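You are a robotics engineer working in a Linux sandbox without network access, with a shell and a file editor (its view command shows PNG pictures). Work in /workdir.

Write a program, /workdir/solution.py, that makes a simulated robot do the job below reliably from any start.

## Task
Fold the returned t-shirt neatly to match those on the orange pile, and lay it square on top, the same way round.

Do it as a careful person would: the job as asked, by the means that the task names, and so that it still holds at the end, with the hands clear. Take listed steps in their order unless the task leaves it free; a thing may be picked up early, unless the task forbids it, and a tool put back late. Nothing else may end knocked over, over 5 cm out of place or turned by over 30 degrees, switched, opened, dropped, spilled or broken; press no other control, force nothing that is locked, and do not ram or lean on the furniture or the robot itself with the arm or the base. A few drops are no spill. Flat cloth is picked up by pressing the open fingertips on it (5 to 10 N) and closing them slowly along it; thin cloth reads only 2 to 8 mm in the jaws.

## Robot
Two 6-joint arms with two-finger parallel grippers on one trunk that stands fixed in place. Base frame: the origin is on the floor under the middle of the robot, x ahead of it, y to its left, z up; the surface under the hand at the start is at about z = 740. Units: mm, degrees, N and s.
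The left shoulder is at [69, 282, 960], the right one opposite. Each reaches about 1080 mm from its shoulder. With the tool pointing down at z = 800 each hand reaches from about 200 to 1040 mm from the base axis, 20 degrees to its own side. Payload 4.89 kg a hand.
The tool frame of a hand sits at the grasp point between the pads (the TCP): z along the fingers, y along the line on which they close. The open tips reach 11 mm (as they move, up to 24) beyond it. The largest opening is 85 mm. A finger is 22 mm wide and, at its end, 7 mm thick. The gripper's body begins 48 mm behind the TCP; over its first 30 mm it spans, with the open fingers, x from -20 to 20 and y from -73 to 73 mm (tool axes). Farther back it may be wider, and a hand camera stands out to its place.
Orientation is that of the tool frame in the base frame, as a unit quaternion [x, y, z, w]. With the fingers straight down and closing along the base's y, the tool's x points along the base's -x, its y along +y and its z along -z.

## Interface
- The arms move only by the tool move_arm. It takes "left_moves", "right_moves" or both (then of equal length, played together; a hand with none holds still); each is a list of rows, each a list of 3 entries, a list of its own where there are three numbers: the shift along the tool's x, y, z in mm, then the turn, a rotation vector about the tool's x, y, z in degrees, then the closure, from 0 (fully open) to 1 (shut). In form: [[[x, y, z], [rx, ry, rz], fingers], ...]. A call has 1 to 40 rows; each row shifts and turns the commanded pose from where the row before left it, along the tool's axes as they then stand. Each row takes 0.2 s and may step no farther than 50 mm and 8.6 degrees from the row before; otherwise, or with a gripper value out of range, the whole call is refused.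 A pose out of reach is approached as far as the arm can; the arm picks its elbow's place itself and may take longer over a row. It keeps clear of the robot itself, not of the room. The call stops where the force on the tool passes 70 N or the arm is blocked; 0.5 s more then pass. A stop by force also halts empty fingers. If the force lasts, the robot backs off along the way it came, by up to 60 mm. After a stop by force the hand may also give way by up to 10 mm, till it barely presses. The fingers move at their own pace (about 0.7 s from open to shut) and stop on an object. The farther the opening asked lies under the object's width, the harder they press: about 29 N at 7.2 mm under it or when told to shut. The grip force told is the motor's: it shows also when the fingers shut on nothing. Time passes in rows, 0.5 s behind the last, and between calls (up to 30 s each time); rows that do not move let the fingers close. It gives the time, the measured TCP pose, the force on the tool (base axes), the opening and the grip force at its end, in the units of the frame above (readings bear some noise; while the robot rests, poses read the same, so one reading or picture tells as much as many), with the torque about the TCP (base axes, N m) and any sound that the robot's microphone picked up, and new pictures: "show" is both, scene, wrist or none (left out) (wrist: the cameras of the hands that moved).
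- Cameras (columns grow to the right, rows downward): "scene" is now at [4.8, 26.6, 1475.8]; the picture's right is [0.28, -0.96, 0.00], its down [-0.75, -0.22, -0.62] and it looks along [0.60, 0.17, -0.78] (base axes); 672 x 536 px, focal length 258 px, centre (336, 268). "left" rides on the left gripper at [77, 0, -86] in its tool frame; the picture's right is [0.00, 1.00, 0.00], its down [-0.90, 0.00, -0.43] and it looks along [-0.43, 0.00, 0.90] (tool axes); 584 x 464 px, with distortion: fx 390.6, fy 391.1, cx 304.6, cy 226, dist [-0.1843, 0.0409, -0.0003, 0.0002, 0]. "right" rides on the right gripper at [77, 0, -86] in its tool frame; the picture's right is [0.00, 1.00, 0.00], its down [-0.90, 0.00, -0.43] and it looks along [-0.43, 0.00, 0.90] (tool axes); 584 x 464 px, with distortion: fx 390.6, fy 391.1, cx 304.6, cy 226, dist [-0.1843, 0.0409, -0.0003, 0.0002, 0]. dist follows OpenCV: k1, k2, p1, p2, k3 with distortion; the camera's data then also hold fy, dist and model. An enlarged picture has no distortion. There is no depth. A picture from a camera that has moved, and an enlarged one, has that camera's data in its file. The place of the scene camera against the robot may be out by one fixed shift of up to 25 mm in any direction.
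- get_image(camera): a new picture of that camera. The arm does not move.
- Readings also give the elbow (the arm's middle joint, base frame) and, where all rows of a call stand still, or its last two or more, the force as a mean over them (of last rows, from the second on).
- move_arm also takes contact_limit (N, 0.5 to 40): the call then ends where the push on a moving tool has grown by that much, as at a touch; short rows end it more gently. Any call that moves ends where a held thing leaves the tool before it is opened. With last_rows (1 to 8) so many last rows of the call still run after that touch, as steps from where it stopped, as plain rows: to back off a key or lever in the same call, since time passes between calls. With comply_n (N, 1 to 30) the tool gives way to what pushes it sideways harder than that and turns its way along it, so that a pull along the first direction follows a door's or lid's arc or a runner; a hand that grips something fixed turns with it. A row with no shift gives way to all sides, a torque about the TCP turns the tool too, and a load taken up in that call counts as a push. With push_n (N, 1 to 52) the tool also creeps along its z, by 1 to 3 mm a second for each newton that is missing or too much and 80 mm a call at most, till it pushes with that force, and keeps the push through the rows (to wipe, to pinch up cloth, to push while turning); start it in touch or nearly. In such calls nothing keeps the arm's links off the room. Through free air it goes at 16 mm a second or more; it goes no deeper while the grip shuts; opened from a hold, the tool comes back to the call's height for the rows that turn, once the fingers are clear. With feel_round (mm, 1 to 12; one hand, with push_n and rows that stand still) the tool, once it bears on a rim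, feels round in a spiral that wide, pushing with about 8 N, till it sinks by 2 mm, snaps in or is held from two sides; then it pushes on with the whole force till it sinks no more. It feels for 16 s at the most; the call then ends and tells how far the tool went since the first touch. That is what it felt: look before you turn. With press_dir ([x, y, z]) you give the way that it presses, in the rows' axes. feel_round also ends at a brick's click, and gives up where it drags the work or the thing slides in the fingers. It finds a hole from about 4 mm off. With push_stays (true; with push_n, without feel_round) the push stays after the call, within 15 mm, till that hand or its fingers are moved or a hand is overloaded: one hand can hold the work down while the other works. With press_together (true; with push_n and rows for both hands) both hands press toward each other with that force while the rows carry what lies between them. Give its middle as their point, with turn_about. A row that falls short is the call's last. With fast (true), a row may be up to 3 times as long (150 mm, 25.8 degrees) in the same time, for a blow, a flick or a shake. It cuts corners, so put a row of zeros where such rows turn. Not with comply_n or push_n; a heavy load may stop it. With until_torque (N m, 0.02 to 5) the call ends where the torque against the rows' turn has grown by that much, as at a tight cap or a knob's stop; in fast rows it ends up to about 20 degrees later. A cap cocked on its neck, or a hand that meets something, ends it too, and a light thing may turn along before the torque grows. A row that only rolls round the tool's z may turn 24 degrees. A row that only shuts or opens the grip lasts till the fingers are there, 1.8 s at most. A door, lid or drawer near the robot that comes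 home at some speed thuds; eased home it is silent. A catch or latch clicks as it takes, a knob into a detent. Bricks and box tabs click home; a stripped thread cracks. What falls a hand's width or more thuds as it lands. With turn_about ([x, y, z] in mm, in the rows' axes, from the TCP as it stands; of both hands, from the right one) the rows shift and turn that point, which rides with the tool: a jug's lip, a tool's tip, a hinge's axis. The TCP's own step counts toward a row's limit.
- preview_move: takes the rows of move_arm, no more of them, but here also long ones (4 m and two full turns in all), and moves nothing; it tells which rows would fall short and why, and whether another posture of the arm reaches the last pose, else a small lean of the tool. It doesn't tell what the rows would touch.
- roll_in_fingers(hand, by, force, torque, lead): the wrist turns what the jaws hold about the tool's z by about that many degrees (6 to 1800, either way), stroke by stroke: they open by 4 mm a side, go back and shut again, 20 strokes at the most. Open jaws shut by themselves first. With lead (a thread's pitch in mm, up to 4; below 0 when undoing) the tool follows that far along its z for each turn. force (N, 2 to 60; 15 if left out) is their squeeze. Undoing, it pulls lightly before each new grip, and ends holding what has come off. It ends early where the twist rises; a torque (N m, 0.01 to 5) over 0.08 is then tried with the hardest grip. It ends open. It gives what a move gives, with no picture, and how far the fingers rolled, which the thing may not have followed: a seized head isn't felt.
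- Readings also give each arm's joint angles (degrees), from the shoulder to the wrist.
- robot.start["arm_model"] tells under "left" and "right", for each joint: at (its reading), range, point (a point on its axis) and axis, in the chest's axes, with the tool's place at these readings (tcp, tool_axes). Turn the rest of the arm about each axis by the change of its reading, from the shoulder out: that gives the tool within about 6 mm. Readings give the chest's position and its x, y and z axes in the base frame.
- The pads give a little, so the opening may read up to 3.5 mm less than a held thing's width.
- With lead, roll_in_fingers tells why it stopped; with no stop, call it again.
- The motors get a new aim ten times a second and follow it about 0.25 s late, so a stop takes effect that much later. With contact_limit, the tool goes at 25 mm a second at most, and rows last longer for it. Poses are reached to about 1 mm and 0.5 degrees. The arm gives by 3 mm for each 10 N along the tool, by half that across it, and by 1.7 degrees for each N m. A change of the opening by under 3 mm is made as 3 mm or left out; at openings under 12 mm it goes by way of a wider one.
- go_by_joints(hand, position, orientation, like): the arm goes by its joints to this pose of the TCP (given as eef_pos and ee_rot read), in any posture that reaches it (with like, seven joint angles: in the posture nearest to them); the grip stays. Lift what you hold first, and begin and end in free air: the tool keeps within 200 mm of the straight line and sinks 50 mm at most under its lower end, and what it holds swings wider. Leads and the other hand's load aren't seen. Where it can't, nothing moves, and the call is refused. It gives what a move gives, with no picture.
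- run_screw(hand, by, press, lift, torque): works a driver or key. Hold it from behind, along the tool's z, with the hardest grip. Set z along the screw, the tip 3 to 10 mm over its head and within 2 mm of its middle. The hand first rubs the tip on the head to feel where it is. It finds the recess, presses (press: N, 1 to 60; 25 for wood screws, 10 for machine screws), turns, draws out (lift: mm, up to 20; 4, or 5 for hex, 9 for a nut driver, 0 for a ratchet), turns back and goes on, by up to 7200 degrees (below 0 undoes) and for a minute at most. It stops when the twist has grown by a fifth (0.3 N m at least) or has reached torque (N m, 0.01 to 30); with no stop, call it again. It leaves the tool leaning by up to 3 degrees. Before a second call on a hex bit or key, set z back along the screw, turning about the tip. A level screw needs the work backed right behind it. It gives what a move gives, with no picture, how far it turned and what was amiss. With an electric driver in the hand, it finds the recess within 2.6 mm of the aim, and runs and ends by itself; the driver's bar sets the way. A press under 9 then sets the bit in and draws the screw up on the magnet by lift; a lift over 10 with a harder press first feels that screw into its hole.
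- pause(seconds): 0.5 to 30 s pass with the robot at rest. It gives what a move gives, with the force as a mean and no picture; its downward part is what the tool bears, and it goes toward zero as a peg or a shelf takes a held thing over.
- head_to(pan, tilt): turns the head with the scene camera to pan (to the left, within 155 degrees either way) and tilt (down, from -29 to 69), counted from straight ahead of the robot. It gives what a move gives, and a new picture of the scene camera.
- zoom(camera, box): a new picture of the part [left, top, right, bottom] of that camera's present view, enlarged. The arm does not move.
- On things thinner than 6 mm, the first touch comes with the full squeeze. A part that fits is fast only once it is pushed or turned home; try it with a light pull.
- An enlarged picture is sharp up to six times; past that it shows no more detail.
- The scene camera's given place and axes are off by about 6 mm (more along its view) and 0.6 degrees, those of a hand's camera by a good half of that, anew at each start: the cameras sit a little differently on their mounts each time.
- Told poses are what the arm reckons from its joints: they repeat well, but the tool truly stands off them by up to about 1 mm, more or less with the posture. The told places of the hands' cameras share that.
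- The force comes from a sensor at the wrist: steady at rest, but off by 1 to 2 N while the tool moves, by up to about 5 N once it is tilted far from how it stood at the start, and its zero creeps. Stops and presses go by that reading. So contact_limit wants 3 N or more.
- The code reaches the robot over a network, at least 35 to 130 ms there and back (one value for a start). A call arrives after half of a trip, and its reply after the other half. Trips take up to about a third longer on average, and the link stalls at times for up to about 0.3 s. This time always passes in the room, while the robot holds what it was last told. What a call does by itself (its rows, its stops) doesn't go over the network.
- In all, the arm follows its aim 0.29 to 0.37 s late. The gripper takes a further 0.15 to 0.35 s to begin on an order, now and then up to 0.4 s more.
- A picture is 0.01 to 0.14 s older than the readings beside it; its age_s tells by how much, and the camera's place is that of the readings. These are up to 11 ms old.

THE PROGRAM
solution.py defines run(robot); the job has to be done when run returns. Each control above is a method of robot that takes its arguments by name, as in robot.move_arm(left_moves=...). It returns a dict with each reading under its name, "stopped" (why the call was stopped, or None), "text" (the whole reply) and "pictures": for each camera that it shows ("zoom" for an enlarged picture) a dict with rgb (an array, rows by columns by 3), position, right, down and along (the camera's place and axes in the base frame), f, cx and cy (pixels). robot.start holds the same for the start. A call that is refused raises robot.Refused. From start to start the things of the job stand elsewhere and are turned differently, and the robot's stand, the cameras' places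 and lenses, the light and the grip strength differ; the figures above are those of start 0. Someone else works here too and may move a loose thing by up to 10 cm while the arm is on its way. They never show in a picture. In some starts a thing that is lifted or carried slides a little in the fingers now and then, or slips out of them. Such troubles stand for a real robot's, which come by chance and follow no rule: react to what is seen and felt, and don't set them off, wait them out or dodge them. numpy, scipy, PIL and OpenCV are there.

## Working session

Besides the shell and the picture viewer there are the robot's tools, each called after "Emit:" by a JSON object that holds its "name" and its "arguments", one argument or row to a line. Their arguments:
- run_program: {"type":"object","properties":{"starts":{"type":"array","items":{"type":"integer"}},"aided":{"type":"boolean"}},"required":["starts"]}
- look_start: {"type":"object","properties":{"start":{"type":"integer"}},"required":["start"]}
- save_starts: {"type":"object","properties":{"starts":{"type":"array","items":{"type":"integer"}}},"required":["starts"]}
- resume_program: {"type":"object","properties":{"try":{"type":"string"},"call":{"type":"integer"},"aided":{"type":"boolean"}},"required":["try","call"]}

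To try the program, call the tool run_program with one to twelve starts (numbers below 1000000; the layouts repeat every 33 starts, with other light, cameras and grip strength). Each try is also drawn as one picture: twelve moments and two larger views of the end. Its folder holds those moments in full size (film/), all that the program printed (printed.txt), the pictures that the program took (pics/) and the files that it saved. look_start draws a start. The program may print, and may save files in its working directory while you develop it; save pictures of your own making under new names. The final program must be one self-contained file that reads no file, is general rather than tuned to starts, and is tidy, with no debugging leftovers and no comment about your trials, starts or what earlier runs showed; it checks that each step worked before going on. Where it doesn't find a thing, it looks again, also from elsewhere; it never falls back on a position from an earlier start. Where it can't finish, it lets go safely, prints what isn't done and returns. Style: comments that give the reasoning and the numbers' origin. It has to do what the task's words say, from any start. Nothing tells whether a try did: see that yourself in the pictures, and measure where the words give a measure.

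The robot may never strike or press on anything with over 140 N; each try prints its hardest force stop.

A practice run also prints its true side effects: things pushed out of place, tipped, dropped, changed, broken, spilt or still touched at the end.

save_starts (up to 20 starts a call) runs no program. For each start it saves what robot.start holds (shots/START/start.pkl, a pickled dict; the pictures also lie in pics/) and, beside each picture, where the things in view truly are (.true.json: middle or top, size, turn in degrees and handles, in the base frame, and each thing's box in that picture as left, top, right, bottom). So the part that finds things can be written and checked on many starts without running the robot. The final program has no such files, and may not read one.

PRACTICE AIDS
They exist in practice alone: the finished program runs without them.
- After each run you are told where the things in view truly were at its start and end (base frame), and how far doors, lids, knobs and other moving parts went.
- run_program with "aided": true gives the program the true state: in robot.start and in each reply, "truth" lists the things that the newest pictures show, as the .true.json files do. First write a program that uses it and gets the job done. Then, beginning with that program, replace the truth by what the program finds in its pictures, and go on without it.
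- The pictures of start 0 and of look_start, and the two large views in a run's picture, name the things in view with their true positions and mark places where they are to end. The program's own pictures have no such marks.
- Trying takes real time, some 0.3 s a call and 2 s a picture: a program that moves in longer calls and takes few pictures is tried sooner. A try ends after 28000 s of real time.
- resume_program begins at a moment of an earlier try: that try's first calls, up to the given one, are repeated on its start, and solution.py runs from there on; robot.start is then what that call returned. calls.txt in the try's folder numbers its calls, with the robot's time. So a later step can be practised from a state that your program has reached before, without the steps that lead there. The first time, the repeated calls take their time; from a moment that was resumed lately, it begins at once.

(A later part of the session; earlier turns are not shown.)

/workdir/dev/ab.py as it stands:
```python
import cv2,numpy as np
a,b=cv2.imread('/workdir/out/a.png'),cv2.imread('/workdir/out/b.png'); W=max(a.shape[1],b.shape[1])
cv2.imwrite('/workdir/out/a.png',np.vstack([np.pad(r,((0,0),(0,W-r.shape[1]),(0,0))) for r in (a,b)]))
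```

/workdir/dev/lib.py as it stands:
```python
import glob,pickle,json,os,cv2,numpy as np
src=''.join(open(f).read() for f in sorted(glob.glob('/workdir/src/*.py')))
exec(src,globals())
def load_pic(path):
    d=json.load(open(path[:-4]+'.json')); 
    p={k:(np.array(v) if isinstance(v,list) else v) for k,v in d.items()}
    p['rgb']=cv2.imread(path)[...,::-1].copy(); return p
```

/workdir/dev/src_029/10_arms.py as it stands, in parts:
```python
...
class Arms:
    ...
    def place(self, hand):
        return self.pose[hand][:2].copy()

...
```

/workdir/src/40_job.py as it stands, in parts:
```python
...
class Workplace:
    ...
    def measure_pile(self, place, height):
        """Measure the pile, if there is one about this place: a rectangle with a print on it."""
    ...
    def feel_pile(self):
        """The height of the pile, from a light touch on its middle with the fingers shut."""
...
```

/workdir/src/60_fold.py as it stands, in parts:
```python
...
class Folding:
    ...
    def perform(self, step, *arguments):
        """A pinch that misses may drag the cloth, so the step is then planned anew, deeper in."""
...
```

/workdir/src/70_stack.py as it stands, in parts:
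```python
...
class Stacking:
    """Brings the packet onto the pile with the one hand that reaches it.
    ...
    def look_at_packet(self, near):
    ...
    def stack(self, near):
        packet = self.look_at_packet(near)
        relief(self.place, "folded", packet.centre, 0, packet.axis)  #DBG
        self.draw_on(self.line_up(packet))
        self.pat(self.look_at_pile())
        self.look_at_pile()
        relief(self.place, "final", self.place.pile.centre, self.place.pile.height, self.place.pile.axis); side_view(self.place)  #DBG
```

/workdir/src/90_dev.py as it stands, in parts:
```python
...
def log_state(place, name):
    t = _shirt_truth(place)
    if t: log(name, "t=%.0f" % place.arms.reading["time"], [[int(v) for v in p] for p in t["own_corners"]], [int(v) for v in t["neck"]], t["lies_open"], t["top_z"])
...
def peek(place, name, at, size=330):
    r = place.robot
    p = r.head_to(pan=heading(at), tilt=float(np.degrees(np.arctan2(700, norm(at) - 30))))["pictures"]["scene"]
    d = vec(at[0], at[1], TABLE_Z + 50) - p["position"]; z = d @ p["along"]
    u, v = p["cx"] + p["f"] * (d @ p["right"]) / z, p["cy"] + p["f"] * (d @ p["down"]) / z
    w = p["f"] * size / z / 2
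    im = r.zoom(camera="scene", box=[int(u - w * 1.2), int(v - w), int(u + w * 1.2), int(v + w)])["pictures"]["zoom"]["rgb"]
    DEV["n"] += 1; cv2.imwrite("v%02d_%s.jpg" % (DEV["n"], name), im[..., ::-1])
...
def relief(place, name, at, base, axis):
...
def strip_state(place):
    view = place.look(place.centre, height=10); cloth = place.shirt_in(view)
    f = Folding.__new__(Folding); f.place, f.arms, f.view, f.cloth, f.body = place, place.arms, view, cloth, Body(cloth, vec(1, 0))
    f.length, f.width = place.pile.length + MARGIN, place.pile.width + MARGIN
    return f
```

```bash
cd /workdir; cat src/40_job.py src/50_spread.py
```

```text
# ---------------------------------------------------------------- hands on cloth

JAWS = 46.0  # opening for a pinch: about 25 mm of cloth under the jaws gives a firm hold
DRAW = 125.0  # a sleeve is tucked in by up to 60 mm, and unrolls when drawn twice as far


def pinch_pose(hand, place, closing, usual_yaw=0.0, usual_lean=0.0):
    """The hand on the table with its jaws closing along a direction.

    Both fingertips should touch, so it leans about the closing line, by 30 degrees at most,
    which keeps the camera off the table. Any other way it leans only a little, and only if it must.
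    """
    plane = arm_plane(hand, pose(place, 0))[0]
    yaws = [heading(closing) + turn for turn in (-270, -90, 90, 270)]
    # The wrist rolls by 175 degrees either way from the arm's plane.
    yaw = min((y for y in yaws if abs(y - plane) < 150), key=lambda y: abs(y - usual_yaw))
    poses = [pose(place, 0, yaw, angle * left_of(closing))
             for angle in sorted(range(-30, 31, 2), key=lambda angle: abs(angle - usual_lean))]
    for p in poses:
        if in_reach(hand, p):
            return p
    return leaned_into_reach(hand, max(poses, key=lambda p: arm_plane(hand, p)[1]), most=12)


def raised(p, by):
    return p + (0, 0, by, 0, 0, 0)


def shifted(p, by):
    return p + (by[0], by[1], 0, 0, 0, 0)


class Workplace:
    """The table, the pile and the free room beside it, and the ways to look and to pinch there."""

    def __init__(self, robot):
        self.robot = robot
        self.arms = Arms(robot)
        self.table_colour = {}
        # Till the table has been surveyed, the hands stand aside from straight ahead.
        self.front, self.middle = 390.0, 0.0

    # Looking

    def picture(self, hand):
        picture = dict(self.robot.get_image(camera=hand)["pictures"][hand])
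        picture["opening"] = self.arms.reading[hand + "_opening"]
        return picture

    def look(self, centre, hands=HANDS, height=3.0):
        """With the cameras outward, each hand sees 740 by 370 mm on its side of the centre."""
        self.arms.move({hand: pose(centre + (0, 190 * SIDE[hand]), 400, -90 * SIDE[hand])
                        for hand in hands}, opening=85.0)
        return View([self.picture(hand) for hand in hands], height)

    def look_down(self, hand, place):
        """A picture from straight above a place; leaning 13 degrees centres the unhidden view."""
        outward = vec(0, SIDE[hand])
        self.arms.move({hand: pose(place - 42 * outward, 370, -90 * SIDE[hand], 13 * outward),
                        OTHER[hand]: self.stand_aside(OTHER[hand])}, opening=85.0)
        return self.picture(hand)

    def shirt_in(self, view, needed=True):
        """The cloth in a view that is not the pile."""
        free = grown(grown(view.cloth & self.over_table & ~self.pile_room, -4), 4)
        found = blobs(free, 8000)
        if not found and needed:
            raise Setback("the shirt is not in view")
        return view.cloth & grown(found[0], 10) if found else None

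    def find_shirt(self, near):
        """A view of the shirt and its mask, which is None if the shirt lies on the pile."""
        view = self.look(np.clip(near, (520, self.middle - 200), (760, self.middle + 200)), height=8)
        free_end = vec(self.centre[0], self.ends[OTHER[self.carrier]] + 150 * SIDE[self.carrier])
        for spot in (self.pile.centre + 130 * self.pile.axis, (self.pile.centre + self.centre) / 2,
                     free_end, None):
            cloth = self.shirt_in(view, needed=False)
            if cloth is not None:
                return view, cloth
            if spot is not None:
                view = View([self.look_down(self.nearer_hand(spot), spot)], 8)
        if self.feel_pile() < self.pile.height + 3:
            raise Setback("the shirt is nowhere on the table")
        return View([self.look_down(self.carrier, self.pile.centre)], self.pile.height), None

    def nearer_hand(self, place):
        return "left" if place[1] > self.middle else "right"

    def find_roughly(self):
        """Where the head camera sees the orange thing nearest to the robot's middle."""
        picture = self.robot.get_image(camera="scene")["pictures"]["scene"]
        for pan in (0, 40, -40, None):
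            places = [PLAN[blob].mean(0) for blob in blobs(View([picture], 25).cloth, 12000)]
            if places:
                return min(places, key=lambda place: abs(place[1]))
            if pan is not None:
                picture = self.robot.head_to(pan=pan, tilt=48)["pictures"]["scene"]
        raise GiveUp("no shirt is in view")

    def table_in(self, hand, picture):
        """What a picture shows at all, and what of it is the table or lies on it."""
        view = View([picture], 0)
        rgb = cv2.GaussianBlur(view.rgb, (0, 0), 1.0)
        around_cloth = grown(view.cloth, 50) & ~grown(view.cloth, 20) & view.seen
        if hand not in self.table_colour and around_cloth.any():
            self.table_colour[hand] = np.median(rgb[around_cloth], axis=0)
        # The floor is less blue than the table, and the robot's own base is much darker.
        colour = self.table_colour.get(hand, np.full(3, np.inf))
        table = (rgb.sum(-1) > 0.62 * colour.sum()) & (blueness(rgb) > blueness(colour) - 0.04)
        return view.seen, view.seen & (table | grown(view.cloth, 15))

    def survey(self):
        """Find the table's edges and the pile, and choose the place to work at."""
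        heap = self.find_roughly()
        pictures = self.look(np.clip(heap, (520, -250), (760, 250))).pictures
        seen, table = np.any([self.table_in(*pair) for pair in zip(HANDS, pictures)], axis=0)
        for hand in (*HANDS * 4, None):
            top = PLAN[max(blobs(grown(grown(table, -16), 16), 1e4), key=area, default=table)]
            (self.near, right), (self.far, left) = np.percentile(top, (0.2, 99.8), axis=0)
            self.ends = {"left": left, "right": right}
            if hand is None:
                break
            # Each hand follows the table to its end, and stays well inside what is known of it.
            side, middle = SIDE[hand], min(self.near + 380, 760)
            beyond = [(x, self.ends[hand] + 25 * side) for x in np.arange(-250, 251, 10) + middle]
            if value_at(seen & ~table, beyond).sum() < 10:
                self.arms.move({hand: pose((middle, self.ends[hand] - 130 * side), 400, 0,
                                           (-8, 14 * side))})
                pictures.append(self.picture(hand))
                more_seen, more_table = self.table_in(hand, pictures[-1])
                seen, table = seen | more_seen, table | more_table
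        self.over_table = polygon_mask([(self.near - 60, left + 60), (self.far + 60, left + 60),
                                        (self.far + 60, right - 60), (self.near - 60, right - 60)])

        things = [PLAN[thing].mean(0)
                  for thing in blobs(View(pictures, 30).cloth & self.over_table, 8000)[:2]]
        log_survey(self, pictures, table)  #DBG
        if len(things) < 2:
            raise Setback("the pile and the returned shirt were not both found")
        things.sort(key=lambda thing: norm(thing - heap))
        self.front = max(self.near, 390.0)  # nearer than this the arms are cramped
        for heap, pile in (things, things[::-1]):
            self.carrier = "left" if pile[1] > heap[1] else "right"
            # Seen from above, a guess at its height finds the pile well enough to touch it.
            if self.measure_pile(pile, 40) and self.measure_pile(self.pile.centre, self.feel_pile()):
                self.choose_work_place()
                return heap
        raise Setback("no pile of folded shirts was found")

    def choose_work_place(self):
        """Both arms reach best straight ahead.

        The spread shirt needs 265 mm to either side, and on one of them room to be drawn aside.
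        """
        room = dict(self.ends)
        room[self.carrier] = min(self.pile.corners()[:, 1] * SIDE[self.carrier]) * SIDE[self.carrier]
        self.room = room["right"] + 20, room["left"] - 20
        middles = {side: float(np.clip(0, self.room[0] + 265 + DRAW * (side == "right"),
                                       self.room[1] - 265 - DRAW * (side == "left")))
                   for side in (OTHER[self.carrier], self.carrier)}
        self.roomy_side = min(middles, key=lambda side: abs(middles[side]))
        self.middle = middles[self.roomy_side]
        self.centre = vec(min(self.front + 250, 760), self.middle)
        log("room", np.round(self.room), "middle", round(self.middle), self.roomy_side)  #DBG
        self.robot.head_to(pan=heading(self.centre), tilt=42)  #DBG

    def look_at_stack(self, place, height):
        """Measure the folded cloth of this height about a place; None if it shows no print."""
        for _ in range(3):
            # From two sides, so that each end is seen from nearly straight above. The outline is
            # that of the rounded edges, some 6 mm under the top.
            view = View([self.look_down(self.carrier, place + (shift, 0)) for shift in (-70, 70)],
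                        height - 6)
            cloth = self.blob_at(view.cloth, place)
            off_centre, place = norm(PLAN[cloth].mean(0) - place), PLAN[cloth].mean(0)
            if off_centre < 30:
                break
        return Stack(view, cloth, height) if shows_print(view, cloth) else None

    def measure_pile(self, place, height):
        """Measure the pile, if there is one about this place: a rectangle with a print on it."""
        stack = self.look_at_stack(place, height)
        if not (stack and stack.is_square):
            return False
        self.pile = stack
        self.pile_room = grown(polygon_mask(stack.corners()), 22)
        log_pile(self, stack.view)  #DBG
        return True

    def feel_pile(self):
        """The height of the pile, from a light touch on its middle with the fingers shut."""
        hand, arms = self.carrier, self.arms
        p = leaned_into_reach(hand, pose(self.pile.centre, 0, -90 * SIDE[hand]))
        arms.move({hand: raised(p, 130)}, opening=0.0)
        if not arms.move({hand: raised(p, 5)}, step=5, contact_limit=3):
            raise Setback("the pile is not where it was seen")
        height = arms.pose[hand][2]
        arms.move({hand: raised(p, 130)})
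        log("felt", height)  #DBG
        return height

    @staticmethod
    def blob_at(mask, place):
        found = blobs(mask, 10000)
        if not found:
            raise Setback("the cloth is not in view")
        return min(found, key=lambda blob: norm(PLAN[blob].mean(0) - place))

    # Pinching

    def pinch(self, grips, view, thickness=12.0, tries=3):
        """Pinch the cloth; grips give each hand's pose and the direction into the cloth.

        The fingertips press on it and shut. A hand that comes up empty tries farther in.
        """
        arms = self.arms
        if len(grips) == 2 and norm(grips["left"][0][:2] - grips["right"][0][:2]) < 135:
            raise Setback("there is no room for both hands")
        arms.move({hand: raised(p, thickness + 60) for hand, (p, _) in grips.items()}, opening=JAWS)
        self.check_unmoved(view, grips)
        for farther in range(0, 8 * tries, 8):
            spots = {hand: shifted(p, farther * inward) for hand, (p, inward) in grips.items()
                     if hand not in arms.holding}
            arms.move({hand: raised(p, thickness + 4) for hand, p in spots.items()}, opening=JAWS)
            for hand, p in spots.items():
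                if not arms.move({hand: raised(p, -8)}, step=5, contact_limit=5):
                    raise Setback("the fingers met no table")
            # The touch leaves about 3 N; 1 mm more makes the 5 to 10 N that rucks the cloth up.
            arms.move({hand: raised(arms.pose[hand], -1) for hand in spots}, rest=6, opening=0.0)
            arms.holding |= {hand for hand in spots if arms.has_cloth(hand)}
            if arms.holding >= set(grips):
                return
            arms.move({hand: raised(arms.pose[hand], 15) for hand in spots
                       if hand not in arms.holding})
        raise Missed("the cloth could not be pinched")

    def check_unmoved(self, view, grips):
        """Someone may have moved the cloth while the hands were on their way."""
        hand = next(iter(grips))
        now = View([self.picture(hand)], 6)
        around = np.linalg.norm(PLAN - grips[hand][0][:2], axis=-1) < 90
        around &= now.seen & view.seen
        gone = around & grown(view.orange, -25) & ~now.cloth
        come = around & now.orange & ~grown(view.cloth, 40)
        log_moved(self, area(gone), area(come), area(around))  #DBG
        if area(gone) + area(come) > 900:
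            raise Missed("the shirt has been moved")

    def release(self, hands):
        """Open, and draw the fingers back along their own line so that they drag nothing."""
        arms = self.arms
        arms.move({hand: arms.pose[hand] for hand in hands}, rest=1, opening=36.0)
        arms.move({hand: arms.pose[hand] - np.append(
            tool_frame(arms.pose[hand])[1].apply([0, 0, 80]), (0, 0, 0)) for hand in hands}, step=30)

    def stand_aside(self, hand):
        return pose((self.front + 130, self.middle + 430 * SIDE[hand]), 330, -90 * SIDE[hand])

    def put_down(self):
        """Lay whatever is held on the table and free both hands, whatever state they are in."""
        arms = self.arms
        held = [hand for hand in sorted(arms.holding) if arms.has_cloth(hand)]
        arms.holding.clear()
        self.withdraw([hand for hand in HANDS if hand not in held])
        if held:
            apart = 120 * (len(held) - 1)
            spots = {hand: self.centre + (0, apart * SIDE[hand]) for hand in held}
            with suppress(Setback):
                arms.move({hand: [arms.at_height(hand, max(arms.pose[hand][2], 300)),
                                  pose(spot, 300), pose(spot + (60, 0), 70)]
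                           for hand, spot in spots.items()})
            self.withdraw(held)

    def withdraw(self, hands):
        """Open the hands and lift them aside. One may be in the other's way, so each tries twice."""
        arms = self.arms
        waiting = list(hands)
        for hand in waiting * 2:
            if hand in waiting:
                with suppress(Setback):
                    arms.move({hand: arms.pose[hand]}, rest=1, opening=85.0)
                    arms.move({hand: [arms.at_height(hand, max(arms.pose[hand][2], 180)),
                                      self.stand_aside(hand)]})
                    waiting.remove(hand)
        for hand in waiting:
            tcp, rotation = tool_frame(self.stand_aside(hand))
            try:
                arms.reading = self.robot.go_by_joints(hand=hand, position=tcp.tolist(),
                                                       orientation=rotation.as_quat().tolist())
            except self.robot.Refused:
                raise GiveUp(f"the {hand} arm is stuck") from None
            arms.adopt(hand)

# ---------------------------------------------------------------- spreading the shirt out

class Spreading:
    """From a heap to a shirt flat on its face.

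    The lowest point of a hanging shirt is a cuff or a hem corner, so taking it by that point
    twice gives two opposite ends. Stretched between them and dragged onto the table it lies
    smooth, doubled once, with both cuffs free. The same by the cuffs frees the hem corners,
    and by the hem corners it hangs open and can be laid flat.
    """

    def __init__(self, place):
        self.place = place
        self.arms = place.arms
        self.random = np.random.default_rng(0)

    def take_anywhere(self, view, cloth):
        """Pinch an outlying part of the heap; chance picks among them so that retries differ."""
        place = self.place
        middle = PLAN[cloth].mean(0)
        rim = PLAN[grown(cloth, -14) & ~grown(cloth, -18) & ~grown(place.pile_room, 40)]
        rim = rim[(rim[:, 0] > place.near + 35) & (rim[:, 1] > place.ends["right"] + 35)
                  & (rim[:, 1] < place.ends["left"] - 35)]
        merit = np.linalg.norm(rim - middle, axis=1) + self.random.uniform(0, 25, len(rim))
        for spot in rim[np.argsort(-merit)][:400:10]:
            hand, inward = place.nearer_hand(spot), unit(middle - spot)
            try:
                p = pinch_pose(hand, spot, inward)
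            except Setback:
                continue
            log_view(place, view, "heap", [spot])  #DBG
            self.arms.move({OTHER[hand]: place.stand_aside(OTHER[hand])})
            place.pinch({hand: (p, inward)}, view, thickness=70)
            return hand
        raise Setback("no part of the shirt can be reached")

    def take_from_pile(self, view):
        """Pinch the shirt in its middle and lift it straight up, so that it drags nothing along."""
        place, hand, pile = self.place, self.place.carrier, self.place.pile
        spot = pile.centre + self.random.uniform(-25, 25, 2)
        place.pinch({hand: (pinch_pose(hand, spot, pile.axis, -90 * SIDE[hand]), pile.axis)},
                    view, thickness=pile.height + 70)
        self.arms.move({hand: self.arms.at_height(hand, 450)})
        return hand

    def trail(self, hand):
        """Let the shirt hang from one hand, then lay it out as a rope with its lowest point last.

        Returns the view, that point and the direction from it into the cloth.
        """
        place, arms, side = self.place, self.arms, SIDE[hand]
        start = vec(place.front + 120, place.middle - 170 * side)
        end = vec(start[0] + 270, np.clip(place.middle + 290 * side, *place.room) - 20 * side)
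        # No two points of the shirt are over 500 mm apart, so from 535 mm it hangs free.
        arms.move({hand: [arms.at_height(hand, max(arms.pose[hand][2], 140)), pose(start, 535)],
                   OTHER[hand]: place.stand_aside(OTHER[hand])}, rest=2)
        arms.move({hand: pose(end, 90)}, step=40)
        view = place.look(place.centre - (60, 0), [OTHER[hand]], height=6)
        cloth = place.shirt_in(view)
        tail = extreme(cloth, start, unit(start - end), 450)
        points = PLAN[cloth]
        inward = unit(points[np.linalg.norm(points - tail, axis=1) < 60].mean(0) - tail)
        log_view(place, view, "tail", [tail, tail + 30 * inward, end])  #DBG
        return view, tail, inward

    def take_opposite_ends(self, holder):
        place, arms = self.place, self.arms
        for least in (440, 432, 432, 420, 380):
            view, tail, inward = self.trail(holder)
            # Opposite ends are 520 mm apart, of which some 60 go into the rise to the hand.
            opposite = norm(tail - arms.place(holder)) > least
            log("tail gap", least, round(norm(tail - arms.place(holder))))  #DBG
            if not opposite:
                arms.move({holder: arms.at_height(holder, 40)})
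                place.release([holder])
                arms.move({holder: place.stand_aside(holder)})
            holder = OTHER[holder]
            place.pinch({holder: (pinch_pose(holder, tail + 8 * inward, inward), inward)},
                        view, thickness=30)
            if opposite:
                return
        raise Setback("no two opposite ends were found")

    def pair(self, x, span, height, turn=0):
        """Both hands side by side; turned by 90 their jaws close along x, cameras outward."""
        return {hand: pose((x, self.place.middle + span / 2 * SIDE[hand]), height,
                           -turn * SIDE[hand]) for hand in HANDS}

    def carry(self, stations, span, turn=0, **options):
        """Take both hands through a list of (x, height)."""
        pairs = [self.pair(x, span, height, turn) for x, height in stations]
        self.arms.move({hand: [pair[hand] for pair in pairs] for hand in HANDS}, **options)

    def lift_and_stretch(self, x, height, slack, longest, turn=0):
        """Lift with both hands and draw them apart till the cloth is taut. Returns the span."""
        arms = self.arms
        slack = np.clip(norm(arms.place("left") - arms.place("right")) - 15, 230, slack)
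        arms.move({hand: [arms.at_height(hand, 110), p]
                   for hand, p in self.pair(x, slack, height, turn).items()}, rest=1)
        arms.move(self.pair(x, longest, height, turn), step=5, contact_limit=3)
        span = norm(arms.place("left") - arms.place("right"))
        log("span", round(span))  #DBG
        log_state(self.place, "stretched")  #DBG
        return span

    def lay_doubled(self):
        """Lay the shirt down by the two far-apart points held. Returns where they came to lie."""
        x = self.place.front + 20
        # Held by opposite ends it hangs 300 mm deep; dragged on the table, it is drawn smooth.
        span = self.lift_and_stretch(x, 335, 390, 510)
        self.carry([(x + 330, 55), (x + 390, 10)], span - 20, step=40)
        ends = {hand: self.arms.place(hand) for hand in HANDS}
        self.place.release(HANDS)
        return ends

    def take_cuffs(self, view, cloth, ends):
        """Doubled from a cuff to a hem corner, the other cuff sticks out behind that corner."""
        points, line = PLAN[cloth], (ends["left"] + ends["right"]) / 2
        behind = {hand: unit((-1, 0.5 * SIDE[hand])) for hand in HANDS}
        free = max(HANDS, key=lambda hand: ((points - line) @ behind[hand]).max())
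        held = OTHER[free]
        cuffs = {free: extreme(cloth, line, behind[free], 450),
                 held: extreme(cloth, ends[held], vec(0, SIDE[held]), 70)}
        if norm(cuffs["left"] - cuffs["right"]) < 280:
            raise Setback("the cuffs were not found")
        grips = {}
        for hand, cuff in cuffs.items():
            inward = unit(points[np.linalg.norm(points - cuff, axis=1) < 60].mean(0) - cuff)
            grips[hand] = pinch_pose(hand, cuff + 10 * inward, inward), inward
        log_view(self.place, view, "cuffs", [p[:2] for p, _ in grips.values()])  #DBG
        self.place.pinch(grips, view, thickness=25)

    @staticmethod
    def hem_grip(hand, cloth, hem, corner):
        """A pinch across the hem's edge, just inside its left or right corner."""
        guess = hem.corners[HANDS.index(corner)]
        inward = -SIDE[corner] * left_of(hem.up)
        # The fingers need the edge where they come down, which a tucked corner changes.
        side = extreme(cloth, guess + 35 * hem.up + 10 * inward, -inward, 32)
        spot = edge(cloth, side + 15 * inward, -hem.up, 18) + 5 * hem.up
        return pinch_pose(hand, spot, hem.up, -90 * SIDE[hand]), hem.up

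    def free_hem(self, holder):
        """From one hand's hold anywhere to a lay with the hem free."""
        place = self.place
        self.take_opposite_ends(holder)
        for turn in range(2):
            ends = self.lay_doubled()
            view = place.look(place.centre)
            cloth = place.shirt_in(view)
            hem = Hem(cloth)
            log("squareness %.2f" % hem.squareness)  #DBG
            if hem.lies_free:
                return view, cloth, hem
            if turn == 0:
                self.take_cuffs(view, cloth, ends)
        log_view(place, view, "nohem", [])  #DBG
        raise Setback("the hem corners did not come free")

    def lay_by_hem(self, view, cloth, hem):
        """Hang the shirt by its hem corners and draw it onto the table, the hem toward the robot."""
        place = self.place
        grips = {hand: self.hem_grip(hand, cloth, hem, hand) for hand in HANDS}
        log_view(place, view, "hem", [p[:2] for p, _ in grips.values()])  #DBG
        place.pinch(grips, view, thickness=15)
        top = SHIRT_LENGTH + 15
        span = self.lift_and_stretch(place.front + 130, top, 265, 320, turn=90) - 12
        end = place.front + 55
        # Some 50 mm of sliding draws the collar end straight; the arms reach to x = 1050 up there.
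        start = min(end + top + 50, 1050)
        self.carry([(start, top)], span, 90, rest=1)
        self.carry([(end + 70, 55), (end, 10)], span, 90, step=40)
        place.release(HANDS)
        view = place.look(place.centre)
        cloth = place.shirt_in(view)
        log_view(place, view, "flat", [])  #DBG
        return view, cloth

    def spread(self, near, trust_hem):
        """Returns the view and the mask of the shirt lying open on its face."""
        place = self.place
        view, cloth = place.find_shirt(near)
        if cloth is None:
            view, cloth, hem = self.free_hem(self.take_from_pile(view))
        else:
            hem = Hem(cloth)
            if not (trust_hem and hem.lies_free):
                view, cloth, hem = self.free_hem(self.take_anywhere(view, cloth))
        view, cloth = self.lay_by_hem(view, cloth, hem)
        if shows_print(view, cloth):
            # Each hand keeps to one side of the shirt all through, so the hands change sides
            # if one begins anew with the other's corner.
            hand = "right" if place.middle < 0 else "left"
            self.arms.move({OTHER[hand]: place.stand_aside(OTHER[hand])})
            place.pinch({hand: self.hem_grip(hand, cloth, Hem(cloth), OTHER[hand])}, view)
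            view, cloth = self.lay_by_hem(*self.free_hem(hand))
        if shows_print(view, cloth):
            raise Setback("the shirt lies on its back")
        return view, cloth
```

```bash
cd /workdir; cat src/90_dev.py; cat build.sh; cat dev/m.sh; cat dev/relief.py; cat dev/stages.py
```

```text
# ---- dev only
import time as _time, pickle as _pickle
DEV = {"n": 0, "t0": _time.time()}
def dev_begin(robot):
    DEV["t0"] = _time.time()
    for k in OPTIONS:
        v = dev_option(k, None)
        if k.isupper(): globals()[k] = v
        elif "." in k: setattr(globals()[k.split(".")[0]], k.split(".")[1], v)
        else: DEV[k] = v
def _truth(place):
    T = place.arms.reading.get("truth") or DEV.get("truth") or []
    return T
def log_call(arms, frames, stop):
    r = arms.reading
    line = "t=%.1f real=%.0f " % (r["time"], _time.time() - DEV["t0"])
    for h in frames:
        line += "%s %s miss %.1f F%s open %.1f gf %.0f | " % (h[0], np.round(arms.pose[h]).astype(int).tolist(), norm(arms.measured(h)[0] - arms.aim[h][0]), r[h + "_wrist_force"], r[h + "_opening"], r[h + "_grasp_force"])
    extra = [l for l in r["text"].splitlines() if "reach" in l or "short" in l or "sound" in l.lower()]
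    with open("calls_log.txt", "a") as f: f.write(line + str(stop or "") + " ".join(extra) + "\n")
    if stop and "as much as was asked" not in stop: log("STOP t=%.1f" % r["time"], stop)
    if any("reach" in l or "short" in l for l in extra): log("SHORT t=%.1f" % r["time"], extra)
def _draw(view, name, marks=(), polys=(), box=(330, 1130, -450, 450)):
    im = np.clip(view.rgb[..., ::-1], 0, 255).astype(np.uint8).copy()
    for poly, c in polys: cv2.polylines(im, [cell_of(poly)[:, ::-1].astype(np.int32)], True, c, 1)
    for m in marks: cv2.circle(im, tuple(int(v) for v in cell_of(m)[::-1]), 3, (0, 255, 0), 1)
    a, b = cell_of([box[0], box[2]]), cell_of([box[1], box[3]])
    im = im[max(a[0], 0):b[0], max(a[1], 0):b[1]][::-1, ::-1].copy()
    DEV["n"] += 1
    cv2.imwrite("v%02d_%s.jpg" % (DEV["n"], name), im, [cv2.IMWRITE_JPEG_QUALITY, 92])
def _box(place): return (place.centre[0] - 350, place.centre[0] + 350, place.middle - 380, place.middle + 380)
def _shirt_truth(place):
    try:
        T = place.robot.get_image(camera="scene").get("truth") if place.robot.start.get("truth") is not None else None
    except Exception: T = None
    for t in T or []:
        if t["name"].startswith("returned"): return t
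def log_view(place, view, name, marks, polys=()):
    _draw(view, name, marks, polys, _box(place))
    with open("v%02d_%s.pkl" % (DEV["n"], name), "wb") as f: _pickle.dump(dict(pictures=view.pictures, marks=marks, centre=place.centre), f)
    log("view v%02d_%s t=%.0f call=%s" % (DEV["n"], name, place.arms.reading["time"], ""))
def log_state(place, name):
    t = _shirt_truth(place)
    if t: log(name, "t=%.0f" % place.arms.reading["time"], [[int(v) for v in p] for p in t["own_corners"]], [int(v) for v in t["neck"]], t["lies_open"], t["top_z"])
def log_survey(place, pictures, table):
    log("table near %.0f far %.0f ends %.0f %.0f, %d pictures" % (place.near, place.far, place.ends["left"], place.ends["right"], len(pictures)))
    _draw(View(pictures, 0), "survey", polys=[([(place.near, place.ends["left"]), (place.far, place.ends["left"]), (place.far, place.ends["right"]), (place.near, place.ends["right"])], (0, 255, 0))], box=(150, 1250, -1200, 1200))
def log_pile(place, view):
    b = place.pile
    T = [(t["centre"], t["yaw"] + 90) for t in (place.robot.get_image(camera=place.carrier).get("truth") or []) if t["name"].startswith("folded")] if place.robot.start.get("truth") is not None else ""
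    log("pile", np.round(b.centre), "dir %.1f size %.0f x %.0f h %.1f" % (heading(b.axis), b.length, b.width, b.height), "fill %.2f print %.0f" % (b.fill, b.print_area), np.round(b.local(b.print_at)), T)
    _draw(view, "pile", polys=[(b.corners(), (0, 255, 0))], box=(b.centre[0] - 200, b.centre[0] + 200, b.centre[1] - 200, b.centre[1] + 200))
def log_moved(place, gone, come, around):
    with open("calls_log.txt", "a") as f: f.write("moved? gone %.0f come %.0f of %.0f\n" % (gone, come, around))
def log(*a):
    with open("log.txt", "a") as f: print(*a, file=f)

import os as _os, json as _json
def _start():
    m = re.search(r"start(\d+)", _os.getcwd()); return int(m[1]) if m else -1
def dev_option(name, default):
    v = OPTIONS.get(name, default)
    if isinstance(v, dict): v = v.get(_start(), v.get("else", default))
    log("option", name, v)
    return v
def dev_save(place):
    with open("place.pkl", "wb") as f: _pickle.dump({k: ({a: b for a, b in v.__dict__.items() if a != "view"} if isinstance(v, Box) else v) for k, v in place.__dict__.items() if k not in ("robot", "arms")}, f)
def dev_resume(place):
    if place.robot.start["time"] < 1: return False
    import glob as _glob
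    d = _pickle.load(open(_glob.glob("/workdir/runs/%s_start%d/place.pkl" % (OPTIONS["from"], _start()))[0], "rb"))
    place.__dict__.update(d); place.pile = Stack.__new__(Stack); place.pile.__dict__.update(d["pile"])
    dev_save(place)
    try: resumed(place)
    except Setback as s: log("SETBACK", s); print("SETBACK", s)
    return True
def log_packet(place, b, name):
    if not b: log(name, "NONE"); return
    log(name, "L %.0f W %.0f h %.0f fill %.2f overhang %.0f dir %.1f" % (b.length, b.width, b.height, b.fill, b.overhang(b.cloth), heading(b.axis)), "centre", b.centre.round(), "print", b.print_area, np.round(b.local(b.print_at)), "flaw", b.flaw(place.pile))
    c = b.centre
    _draw(b.view, name, polys=[((place.pile if name == "stack" else b).corners(), (0, 255, 0))], box=(c[0] - 200, c[0] + 200, c[1] - 200, c[1] + 200))
    with open("v%02d_%s.pkl" % (DEV["n"], name), "wb") as f: _pickle.dump(dict(pictures=b.view.pictures, h=b.height, pile={k: v for k, v in place.pile.__dict__.items() if k != "view"}), f)
    log("view v%02d_%s t=%.0f" % (DEV["n"], name, place.arms.reading["time"]))
    log_state(place, name)
def log_stack(place, b):
    pile = place.pile
    log_packet(place, b, "stack")
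    if b: log("on pile: up %.0f turn %.1f" % (b.height - pile.height, wrap(heading(b.axis) - heading(pile.axis))), "foot", np.round(pile.local(b.foot)), "overhang %.0f" % pile.overhang(b.cloth), "print", np.round(np.subtract(pile.local(b.print_at), pile.local(pile.print_at))))
    t = _shirt_truth(place)
    if t: log("truth corners", np.round(np.transpose(pile.local(np.array(t["corners"])[:, :2]))).tolist(), "neck", np.round(pile.local(np.array(t["neck"][:2]))), "top", t["top_z"] - 782)
def side_view(place):
    hand, pile = place.carrier, place.pile
    place.arms.move({hand: pose(pile.centre + (-60, -170 * SIDE[hand]), 150, 90 * SIDE[hand], (12, 38 * SIDE[hand]))})
    p = place.picture(hand); DEV["n"] += 1
    cv2.imwrite("v%02d_side.jpg" % DEV["n"], p["rgb"][::-1, ::-1, ::-1])
def peek(place, name, at, size=330):
    r = place.robot
    p = r.head_to(pan=heading(at), tilt=float(np.degrees(np.arctan2(700, norm(at) - 30))))["pictures"]["scene"]
    d = vec(at[0], at[1], TABLE_Z + 50) - p["position"]; z = d @ p["along"]
    u, v = p["cx"] + p["f"] * (d @ p["right"]) / z, p["cy"] + p["f"] * (d @ p["down"]) / z
    w = p["f"] * size / z / 2
    im = r.zoom(camera="scene", box=[int(u - w * 1.2), int(v - w), int(u + w * 1.2), int(v + w)])["pictures"]["zoom"]["rgb"]
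    DEV["n"] += 1; cv2.imwrite("v%02d_%s.jpg" % (DEV["n"], name), im[..., ::-1])
def touch_height(place, spot, yaw):
    h = place.carrier
    place.arms.move({h: leaned_into_reach(h, pose(spot, 100, yaw))}, opening=0.0)
    place.arms.move({h: leaned_into_reach(h, pose(spot, 10, yaw))}, step=5, contact_limit=3)
    z = place.arms.pose[h][2]; log("touch", z, place.arms.reading[h + "_wrist_force"])
    place.arms.move({h: place.arms.at_height(h, 120)})
    return z
def peek2(place, name, at, size=330):
    h = OTHER[place.carrier]; s = SIDE[h]
    spot = vec(np.clip(at[0], 500, 800), s * max(s * place.pile.centre[1] + 480, -230))
    place.arms.move({h: pose(spot, 280, -90 * s, (0, -28 * s))}, opening=85.0)
    p = place.picture(h)
    d = vec(at[0], at[1], TABLE_Z + 60) - p["position"]; z = d @ p["along"]
    u, v = p["cx"] + p["f"] * (d @ p["right"]) / z, p["cy"] + p["f"] * (d @ p["down"]) / z
    w = p["f"] * size / z / 2
    box = [int(np.clip(x, 0, m)) for x, m in zip([u - w * 1.2, v - w, u + w * 1.2, v + w], (583, 463, 583, 463))]
    im = place.robot.zoom(camera=h, box=box)["pictures"]["zoom"]["rgb"][::-1, ::-1]
    DEV["n"] += 1; cv2.imwrite("v%02d_%s.jpg" % (DEV["n"], name), im[..., ::-1])
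def relief(place, name, at, base, axis):
    h = place.carrier; pics = []
    for shift in (-70, 70):
        p = place.look_down(h, at + (shift, 0))
        d = vec(at[0], at[1], TABLE_Z + base + 20) - p["position"]; z = d @ p["along"]
        u, v = p["cx"] + p["f"] * (d @ p["right"]) / z, p["cy"] + p["f"] * (d @ p["down"]) / z
        w = p["f"] * 150 / z
        box = [int(np.clip(x, 0, m)) for x, m in zip([u - w * 1.1, v - w, u + w * 1.1, v + w], (583, 463, 583, 463))]
        pics.append(dict(place.robot.zoom(camera=h, box=box)["pictures"]["zoom"]))
    DEV["n"] += 1
    with open("r%02d_%s.pkl" % (DEV["n"], name), "wb") as f: _pickle.dump(dict(pictures=pics, at=at, base=base, axis=axis), f)
def film(place, paths):
    for i in (2, 4, 6, 8):
        place.arms.move({h: p[i - 2:i] for h, p in paths.items()}, step=36)
        peek(place, "f%d" % i, place.centre + (20, 0), 400)
    return {h: p[8:] for h, p in paths.items()}
def strip_state(place):
    view = place.look(place.centre, height=10); cloth = place.shirt_in(view)
    f = Folding.__new__(Folding); f.place, f.arms, f.view, f.cloth, f.body = place, place.arms, view, cloth, Body(cloth, vec(1, 0))
    f.length, f.width = place.pile.length + MARGIN, place.pile.width + MARGIN
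    return f
#!/bin/bash
# build.sh [final]
cd /workdir
if [ "$1" = final ]; then cat src/[0-8]*.py | grep -v '#DBG' > solution.py; else cat src/*.py > solution.py; fi
python3 -c "import ast;ast.parse(open('solution.py').read())" && wc -l solution.py
#!/bin/bash
# m.sh RUN pattern cols scale : montage of saved views over all starts
cd /workdir
python3 - "$@" <<'P'
import sys,glob,cv2,numpy as np,re
run,pat,cols,sc=sys.argv[1],sys.argv[2],int(sys.argv[3]),float(sys.argv[4])
fs=[f for f in glob.glob(f'runs/{run}*/*.jpg') if re.search(pat,f)]
fs.sort(key=lambda f:(f.split('/')[1][:3],int(f.split('start')[1].split('/')[0]),f))
ims=[]
for f in fs:
    im=cv2.imread(f); im=cv2.resize(im,None,fx=sc,fy=sc,interpolation=cv2.INTER_AREA if sc<1 else cv2.INTER_CUBIC)
    cv2.putText(im,f.split('start')[1][:-4],(4,14),0,0.5,(0,255,255),1); ims.append(im)
H=max(i.shape[0] for i in ims);W=max(i.shape[1] for i in ims)
M=np.zeros((H*((len(ims)+cols-1)//cols),W*cols,3),np.uint8)
for k,i in enumerate(ims): M[k//cols*H:k//cols*H+i.shape[0],k%cols*W:k%cols*W+i.shape[1]]=i
cv2.imwrite('out/a.png',M); print(len(ims),M.shape)
P
exec(open('/workdir/dev/lib.py').read())
import sys
def heights(d,step=1.0):
    a=d['axis']; U,V=np.meshgrid(np.arange(140,-140,-step),np.arange(125,-125,-step),indexing='ij')
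    XY=d['at']+U[...,None]*a+V[...,None]*left_of(a)
    ps=[]
    for p in d['pictures']:
        p=dict(p); g=np.log(p['rgb'].astype(np.float32).sum(-1)+20); p['g']=cv2.GaussianBlur(g,(0,0),0.8)-cv2.GaussianBlur(g,(0,0),6); ps.append(p)
    def samp(p,Z,key):
        r=(np.dstack([XY,Z+TABLE_Z])-p['position']); z=r@p['along']; u,v=to_pixels(p,r@p['right']/z,r@p['down']/z)
        return cv2.remap(p[key],u.astype('f4'),v.astype('f4'),cv2.INTER_LINEAR)
    hs=np.arange(d['base']-25,d['base']+70,1.0); best=None
    B=lambda x:cv2.GaussianBlur(x,(0,0),3.5/step)
    for du in np.arange(-5,5.1,1):  # epipolar slip
        q=dict(ps[1]); q['cy']=q['cy']+du
        C=[]
        for h in hs:
            Z=np.full(U.shape,h); x,y=samp(ps[0],Z,'g'),samp(q,Z,'g'); C.append(B(x*y)/np.sqrt(B(x*x)*B(y*y)+1e-12))
        C=np.array(C); sc=C.max(0)[60:-60,60:-60].mean()
        if best is None or sc>best[0]: best=sc,C,du
    sc,C,du=best; C=ndimage.gaussian_filter(C,(0.8,2/step,2/step))
    Z=ndimage.median_filter(hs[C.argmax(0)],7)
    rgb=(samp(ps[0],Z,'rgb').astype('f4')+samp(ps[1],Z,'rgb'))/2
    return Z-d['base'],rgb,sc,du
ims=[]
fs=[f for pat in sys.argv[1].split(',') for f in sorted(glob.glob('/workdir/runs/%s*/r*.pkl'%pat),key=lambda f:(f.split('/')[3][:3],int(f.split('start')[1].split('/')[0]),f)) if len(sys.argv)<4 or re.search(sys.argv[3],f)]
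for f in fs:
    c=f[:-4]+'.npz'
    if os.path.exists(c): z=np.load(c); Z,rgb,sc,du=z['Z'],z['rgb'],z['sc'],z['du']
    else: Z,rgb,sc,du=heights(pickle.load(open(f,'rb'))); np.savez(c,Z=Z,rgb=rgb,sc=sc,du=du)
    m=ndimage.binary_fill_holes(redness(rgb)>0.1); core=ndimage.binary_erosion(m,iterations=18)
    core[:45]=core[-45:]=0
    gy,gx=np.gradient(cv2.GaussianBlur(Z.astype('f4'),(0,0),3)); sl=np.degrees(np.arctan(np.hypot(gx,gy)))
    txt='%s sd %.1f slope %.0f >30:%.2f'%(f.split('/')[3].replace('_start','/')+f.split('/')[4][3:-4],Z[core].std(),sl[core].mean(),(sl[core]>30).mean()); print(txt,'pct',np.percentile(Z[core],(2,50,98)).round(),'ncc %.2f'%sc,du)
    col=cv2.applyColorMap(np.clip((Z-np.median(Z[core])+25)*255/50,0,255).astype(np.uint8),cv2.COLORMAP_JET); col[~m]=40
    im=np.hstack([np.clip(rgb[...,::-1]*1.25,0,255).astype(np.uint8),col]); cv2.putText(im,txt,(3,14),0,0.5,(255,255,255),1); ims.append(im)
n=int(sys.argv[2])
while len(ims)%n: ims.append(ims[0]*0)
cv2.imwrite('/workdir/out/b.png',np.vstack([np.hstack(ims[i:i+n]) for i in range(0,len(ims),n)]))
import glob,cv2,numpy as np,sys
run=sys.argv[1]; names=sys.argv[2].split(','); percol=int(sys.argv[3]); sc=float(sys.argv[4])
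rows=[]
ds=sorted(glob.glob(f'/workdir/runs/{run}_start*/'),key=lambda d:(int(d.split('start')[1][:-1]),d))
for d in ds:
    ims=[]
    for n in names:
        f=sorted(glob.glob(d+f'v*_{n}.jpg'))
        crop={'flat':(50,320,55,325),'half':(50,320,110,325),'strip':(50,320,125,255),'packet':(20,180,20,180),'body':(50,320,115,265),'stack':(15,185,15,185),'side':(60,464,90,494)}.get(n)
        a=cv2.imread(f[-1]) if f else np.zeros((464,584,3),np.uint8)
        if crop: a=a[crop[0]:crop[1],crop[2]:crop[3]]
        H=int(270*sc); a=cv2.resize(a,(a.shape[1]*H//a.shape[0],H),interpolation=cv2.INTER_CUBIC if a.shape[0]<H else cv2.INTER_AREA)
        ims.append(a)
    r=np.hstack(ims); cv2.putText(r,d.split('/')[-2].replace('_start','/'),(4,16),0,0.55,(0,255,255),2); rows.append(r)
W=max(r.shape[1] for r in rows); rows=[np.pad(r,((0,0),(0,W-r.shape[1]),(0,0))) for r in rows]
while len(rows)%percol: rows.append(rows[0]*0)
M=np.vstack([np.hstack(rows[i:i+percol]) for i in range(0,len(rows),percol)])
cv2.imwrite('/workdir/out/a.png',M); print(M.shape)
```

```bash
cd /workdir; cat > src/95_opt.py <<'E'
OPTIONS = {"from": "029", "lenient": True, "film": True, "Folding.RISE": 0.45, "Folding.EARLY": -0.7}
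def resumed(place):
    f = strip_state(place)
    near = f.perform(f.fold_over)
    log_state(place, "folded")
    relief(place, "folded", near, 0, f.body.axis)
    peek(place, "end", near)
    packet = Stacking(place).look_at_packet(near)
E
./build.sh
```

```text
1480 solution.py
```

Emit:
{"name": "resume_program", "arguments": {
  "try": "029_start10",
  "call": 139,
  "aided": true
}}

```text
start 10: the program ran to its end; ended at 305 s after 39 calls; force stops 0; side effects: none; picture: runs/040_start10/film.png
truly, at the start (base frame, mm): returned t-shirt middle [684.0, -24.0, 762.0], its own corners (two of the hem, then the upper outer ends) [[640.0, -10.0, 741.0], [679.0, -39.0, 762.0], [593.0, 31.0, 743.0], [662.0, -102.0, 741.0]], the middle of its top edge [773.0, 66.0, 744.0], 24% lying open
truly, at the end (base frame, mm): returned t-shirt middle [587.0, -26.0, 754.0], its own corners (two of the hem, then the upper outer ends) [[518.0, -90.0, 749.0], [518.0, 3.0, 754.0], [546.0, -53.0, 759.0], [566.0, -35.0, 745.0]], the middle of its top edge [469.0, -36.0, 742.0], 30% lying open
```

```bash
cd /workdir; cat runs/040*/log.txt | grep -v option; dev/m.sh 040 '_f[0-9]|end' 5 0.5; python3 dev/relief.py 040 1; python3 dev/ab.py
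```

```text
folded t=293 [[518, -90, 749], [518, 3, 754], [546, -53, 759], [566, -35, 745]] [469, -36, 742] 0.3 795.0
packet L 228 W 198 h 27 fill 0.93 overhang 3 dir -171.8 centre [574. -28.] print 4592.0 [-5. 65.] flaw None
view v07_packet t=303
packet t=303 [[518, -90, 749], [518, 3, 754], [546, -53, 759], [566, -35, 745]] [469, -36, 742] 0.3 795.0
5 (268, 1680, 3)
040/10_folded sd 7.4 slope 18 >30:0.18 pct [14. 31. 53.] ncc 0.92 0.0
```

View /workdir/out/a.png

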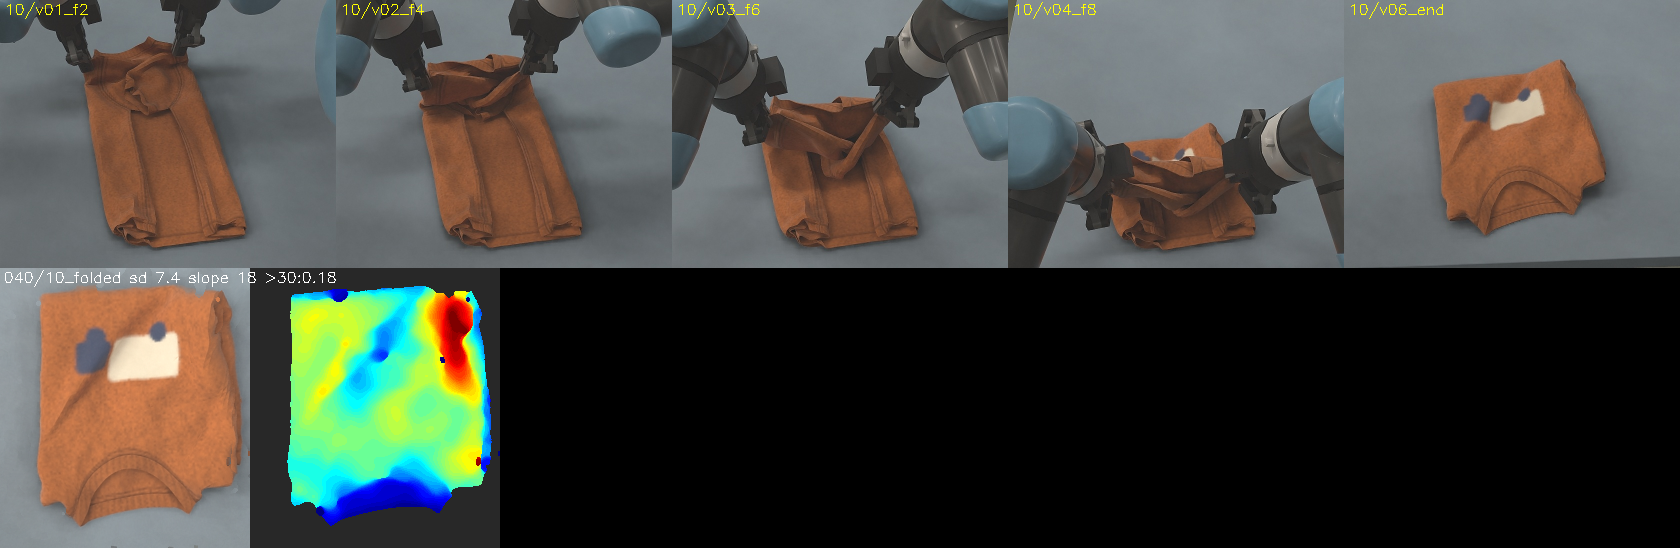

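```bash
cd /workdir; cat > src/95_opt.py <<'E'
OPTIONS = {"from": "029", "lenient": True, "Folding.RISE": 0.48, "Folding.EARLY": -0.5}
def resumed(place):
    f = strip_state(place)
    near = f.perform(f.fold_over)
    place.measure_pile(place.pile.centre, place.feel_pile())
    Stacking(place).stack(near)
E
./build.sh
```

```text
1478 solution.py
```

Emit:
{"name": "resume_program", "arguments": {
  "try": "029_start10",
  "call": 139,
  "aided": true
}}

```text
start 10: the program ran to its end; ended at 445 s after 99 calls; force stops 0; side effects: none; picture: runs/041_start10/film.png
truly, at the start (base frame, mm): returned t-shirt middle [684.0, -24.0, 762.0], its own corners (two of the hem, then the upper outer ends) [[640.0, -10.0, 741.0], [679.0, -39.0, 762.0], [593.0, 31.0, 743.0], [662.0, -102.0, 741.0]], the middle of its top edge [773.0, 66.0, 744.0], 24% lying open
truly, at the end (base frame, mm): returned t-shirt middle [601.0, -662.0, 793.0], its own corners (two of the hem, then the upper outer ends) [[689.0, -634.0, 791.0], [665.0, -706.0, 792.0], [642.0, -672.0, 793.0], [604.0, -622.0, 787.0]], the middle of its top edge [709.0, -703.0, 783.0], 29% lying open; folded orange t-shirt middle [604.0, -673.0, 771.0], turned -112.0 degrees; folded orange t-shirt middle [613.0, -669.0, 750.0], turned -115.0 degrees
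```

```bash
cd /workdir; cat runs/041*/log.txt | grep -v option; dev/m.sh 041 'packet|stack|side' 6 1.0; python3 dev/relief.py 041 2; python3 dev/ab.py
```

```text
felt 42.799999999999955
pile [ 602. -672.] dir -22.1 size 218 x 179 h 42.8 fill 0.94 print 5168 [ 6. 47.] [([604.0, -673.0, 771.0], -22.0), ([613.0, -669.0, 750.0], -25.0)]
packet L 220 W 199 h 27 fill 0.94 overhang 3 dir -170.2 centre [579. -27.] print 4380.0 [-6. 63.] flaw None
view v02_packet t=303
packet t=303 [[521, -89, 749], [519, -6, 751], [550, -26, 749], [600, -66, 750]] [477, -35, 742] 0.29 790.0
pile [ 602. -672.] dir -22.1 size 218 x 179 h 42.8 fill 0.94 print 5192 [ 6. 47.] [([604.0, -673.0, 771.0], -22.0), ([613.0, -669.0, 750.0], -25.0)]
off [ 588. -523.] turn 148.1
packet L 222 W 199 h 27 fill 0.94 overhang 2 dir -29.8 centre [ 752. -286.] print 4180.0 [-8. 63.] flaw is not smooth
view v05_packet t=334
packet t=334 [[840, -276, 749], [787, -343, 750], [774, -307, 749], [762, -243, 747]] [841, -346, 742] 0.3 790.0
FLAW is not smooth
pile [ 602. -672.] dir -22.0 size 218 x 179 h 42.8 fill 0.94 print 5208 [ 6. 47.] [([604.0, -673.0, 771.0], -22.0), ([613.0, -669.0, 750.0], -25.0)]
off [ 415. -266.] turn 7.9
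packet L 223 W 199 h 27 fill 0.94 overhang 3 dir -24.8 centre [ 847. -765.] print 4292.0 [-8. 65.] flaw None
view v07_packet t=361
packet t=361 [[934, -747, 749], [887, -819, 751], [871, -785, 750], [851, -723, 745]] [943, -819, 742] 0.3 789.0
pile [ 602. -672.] dir -22.1 size 218 x 179 h 42.8 fill 0.94 print 5188 [ 6. 47.] [([604.0, -673.0, 771.0], -22.0), ([613.0, -669.0, 750.0], -25.0)]
off [6. 1.] turn 2.8
stack L 220 W 187 h 70 fill 0.95 overhang 6 dir -17.0 centre [ 607. -667.] print 4292.0 [-2. 61.] flaw None
view v09_stack t=390
stack t=390 [[689, -635, 791], [666, -705, 792], [642, -672, 793], [604, -624, 787]] [708, -704, 783] 0.28 825.0
on pile: up 27 turn 5.1 foot [-3.  1.] overhang 17 print [-5. 16.]
truth corners [[-93.0, 30.0], [-86.0, 222.0], [101.0, 196.0], [78.0, -2.0]] neck [ 10. 219.] top 43.0
stack L 229 W 190 h 70 fill 0.93 overhang 4 dir -18.4 centre [ 604. -667.] print 4544.0 [-1. 69.] flaw None
view v10_stack t=435
stack t=435 [[689, -634, 791], [665, -706, 792], [642, -672, 793], [604, -622, 787]] [709, -703, 783] 0.29 812.0
on pile: up 27 turn 3.7 foot [-2. -5.] overhang 16 print [-4. 17.]
truth corners [[-91.0, 27.0], [-89.0, 223.0], [106.0, 195.0], [78.0, -10.0]] neck [ 11. 220.] top 30.0
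6 (464, 3504, 3)
041/10_folded sd 6.7 slope 20 >30:0.18 pct [19. 34. 49.] ncc 0.90 0.0
041/10_final sd 4.7 slope 15 >30:0.09 pct [12. 25. 31.] ncc 0.89 -1.0
```

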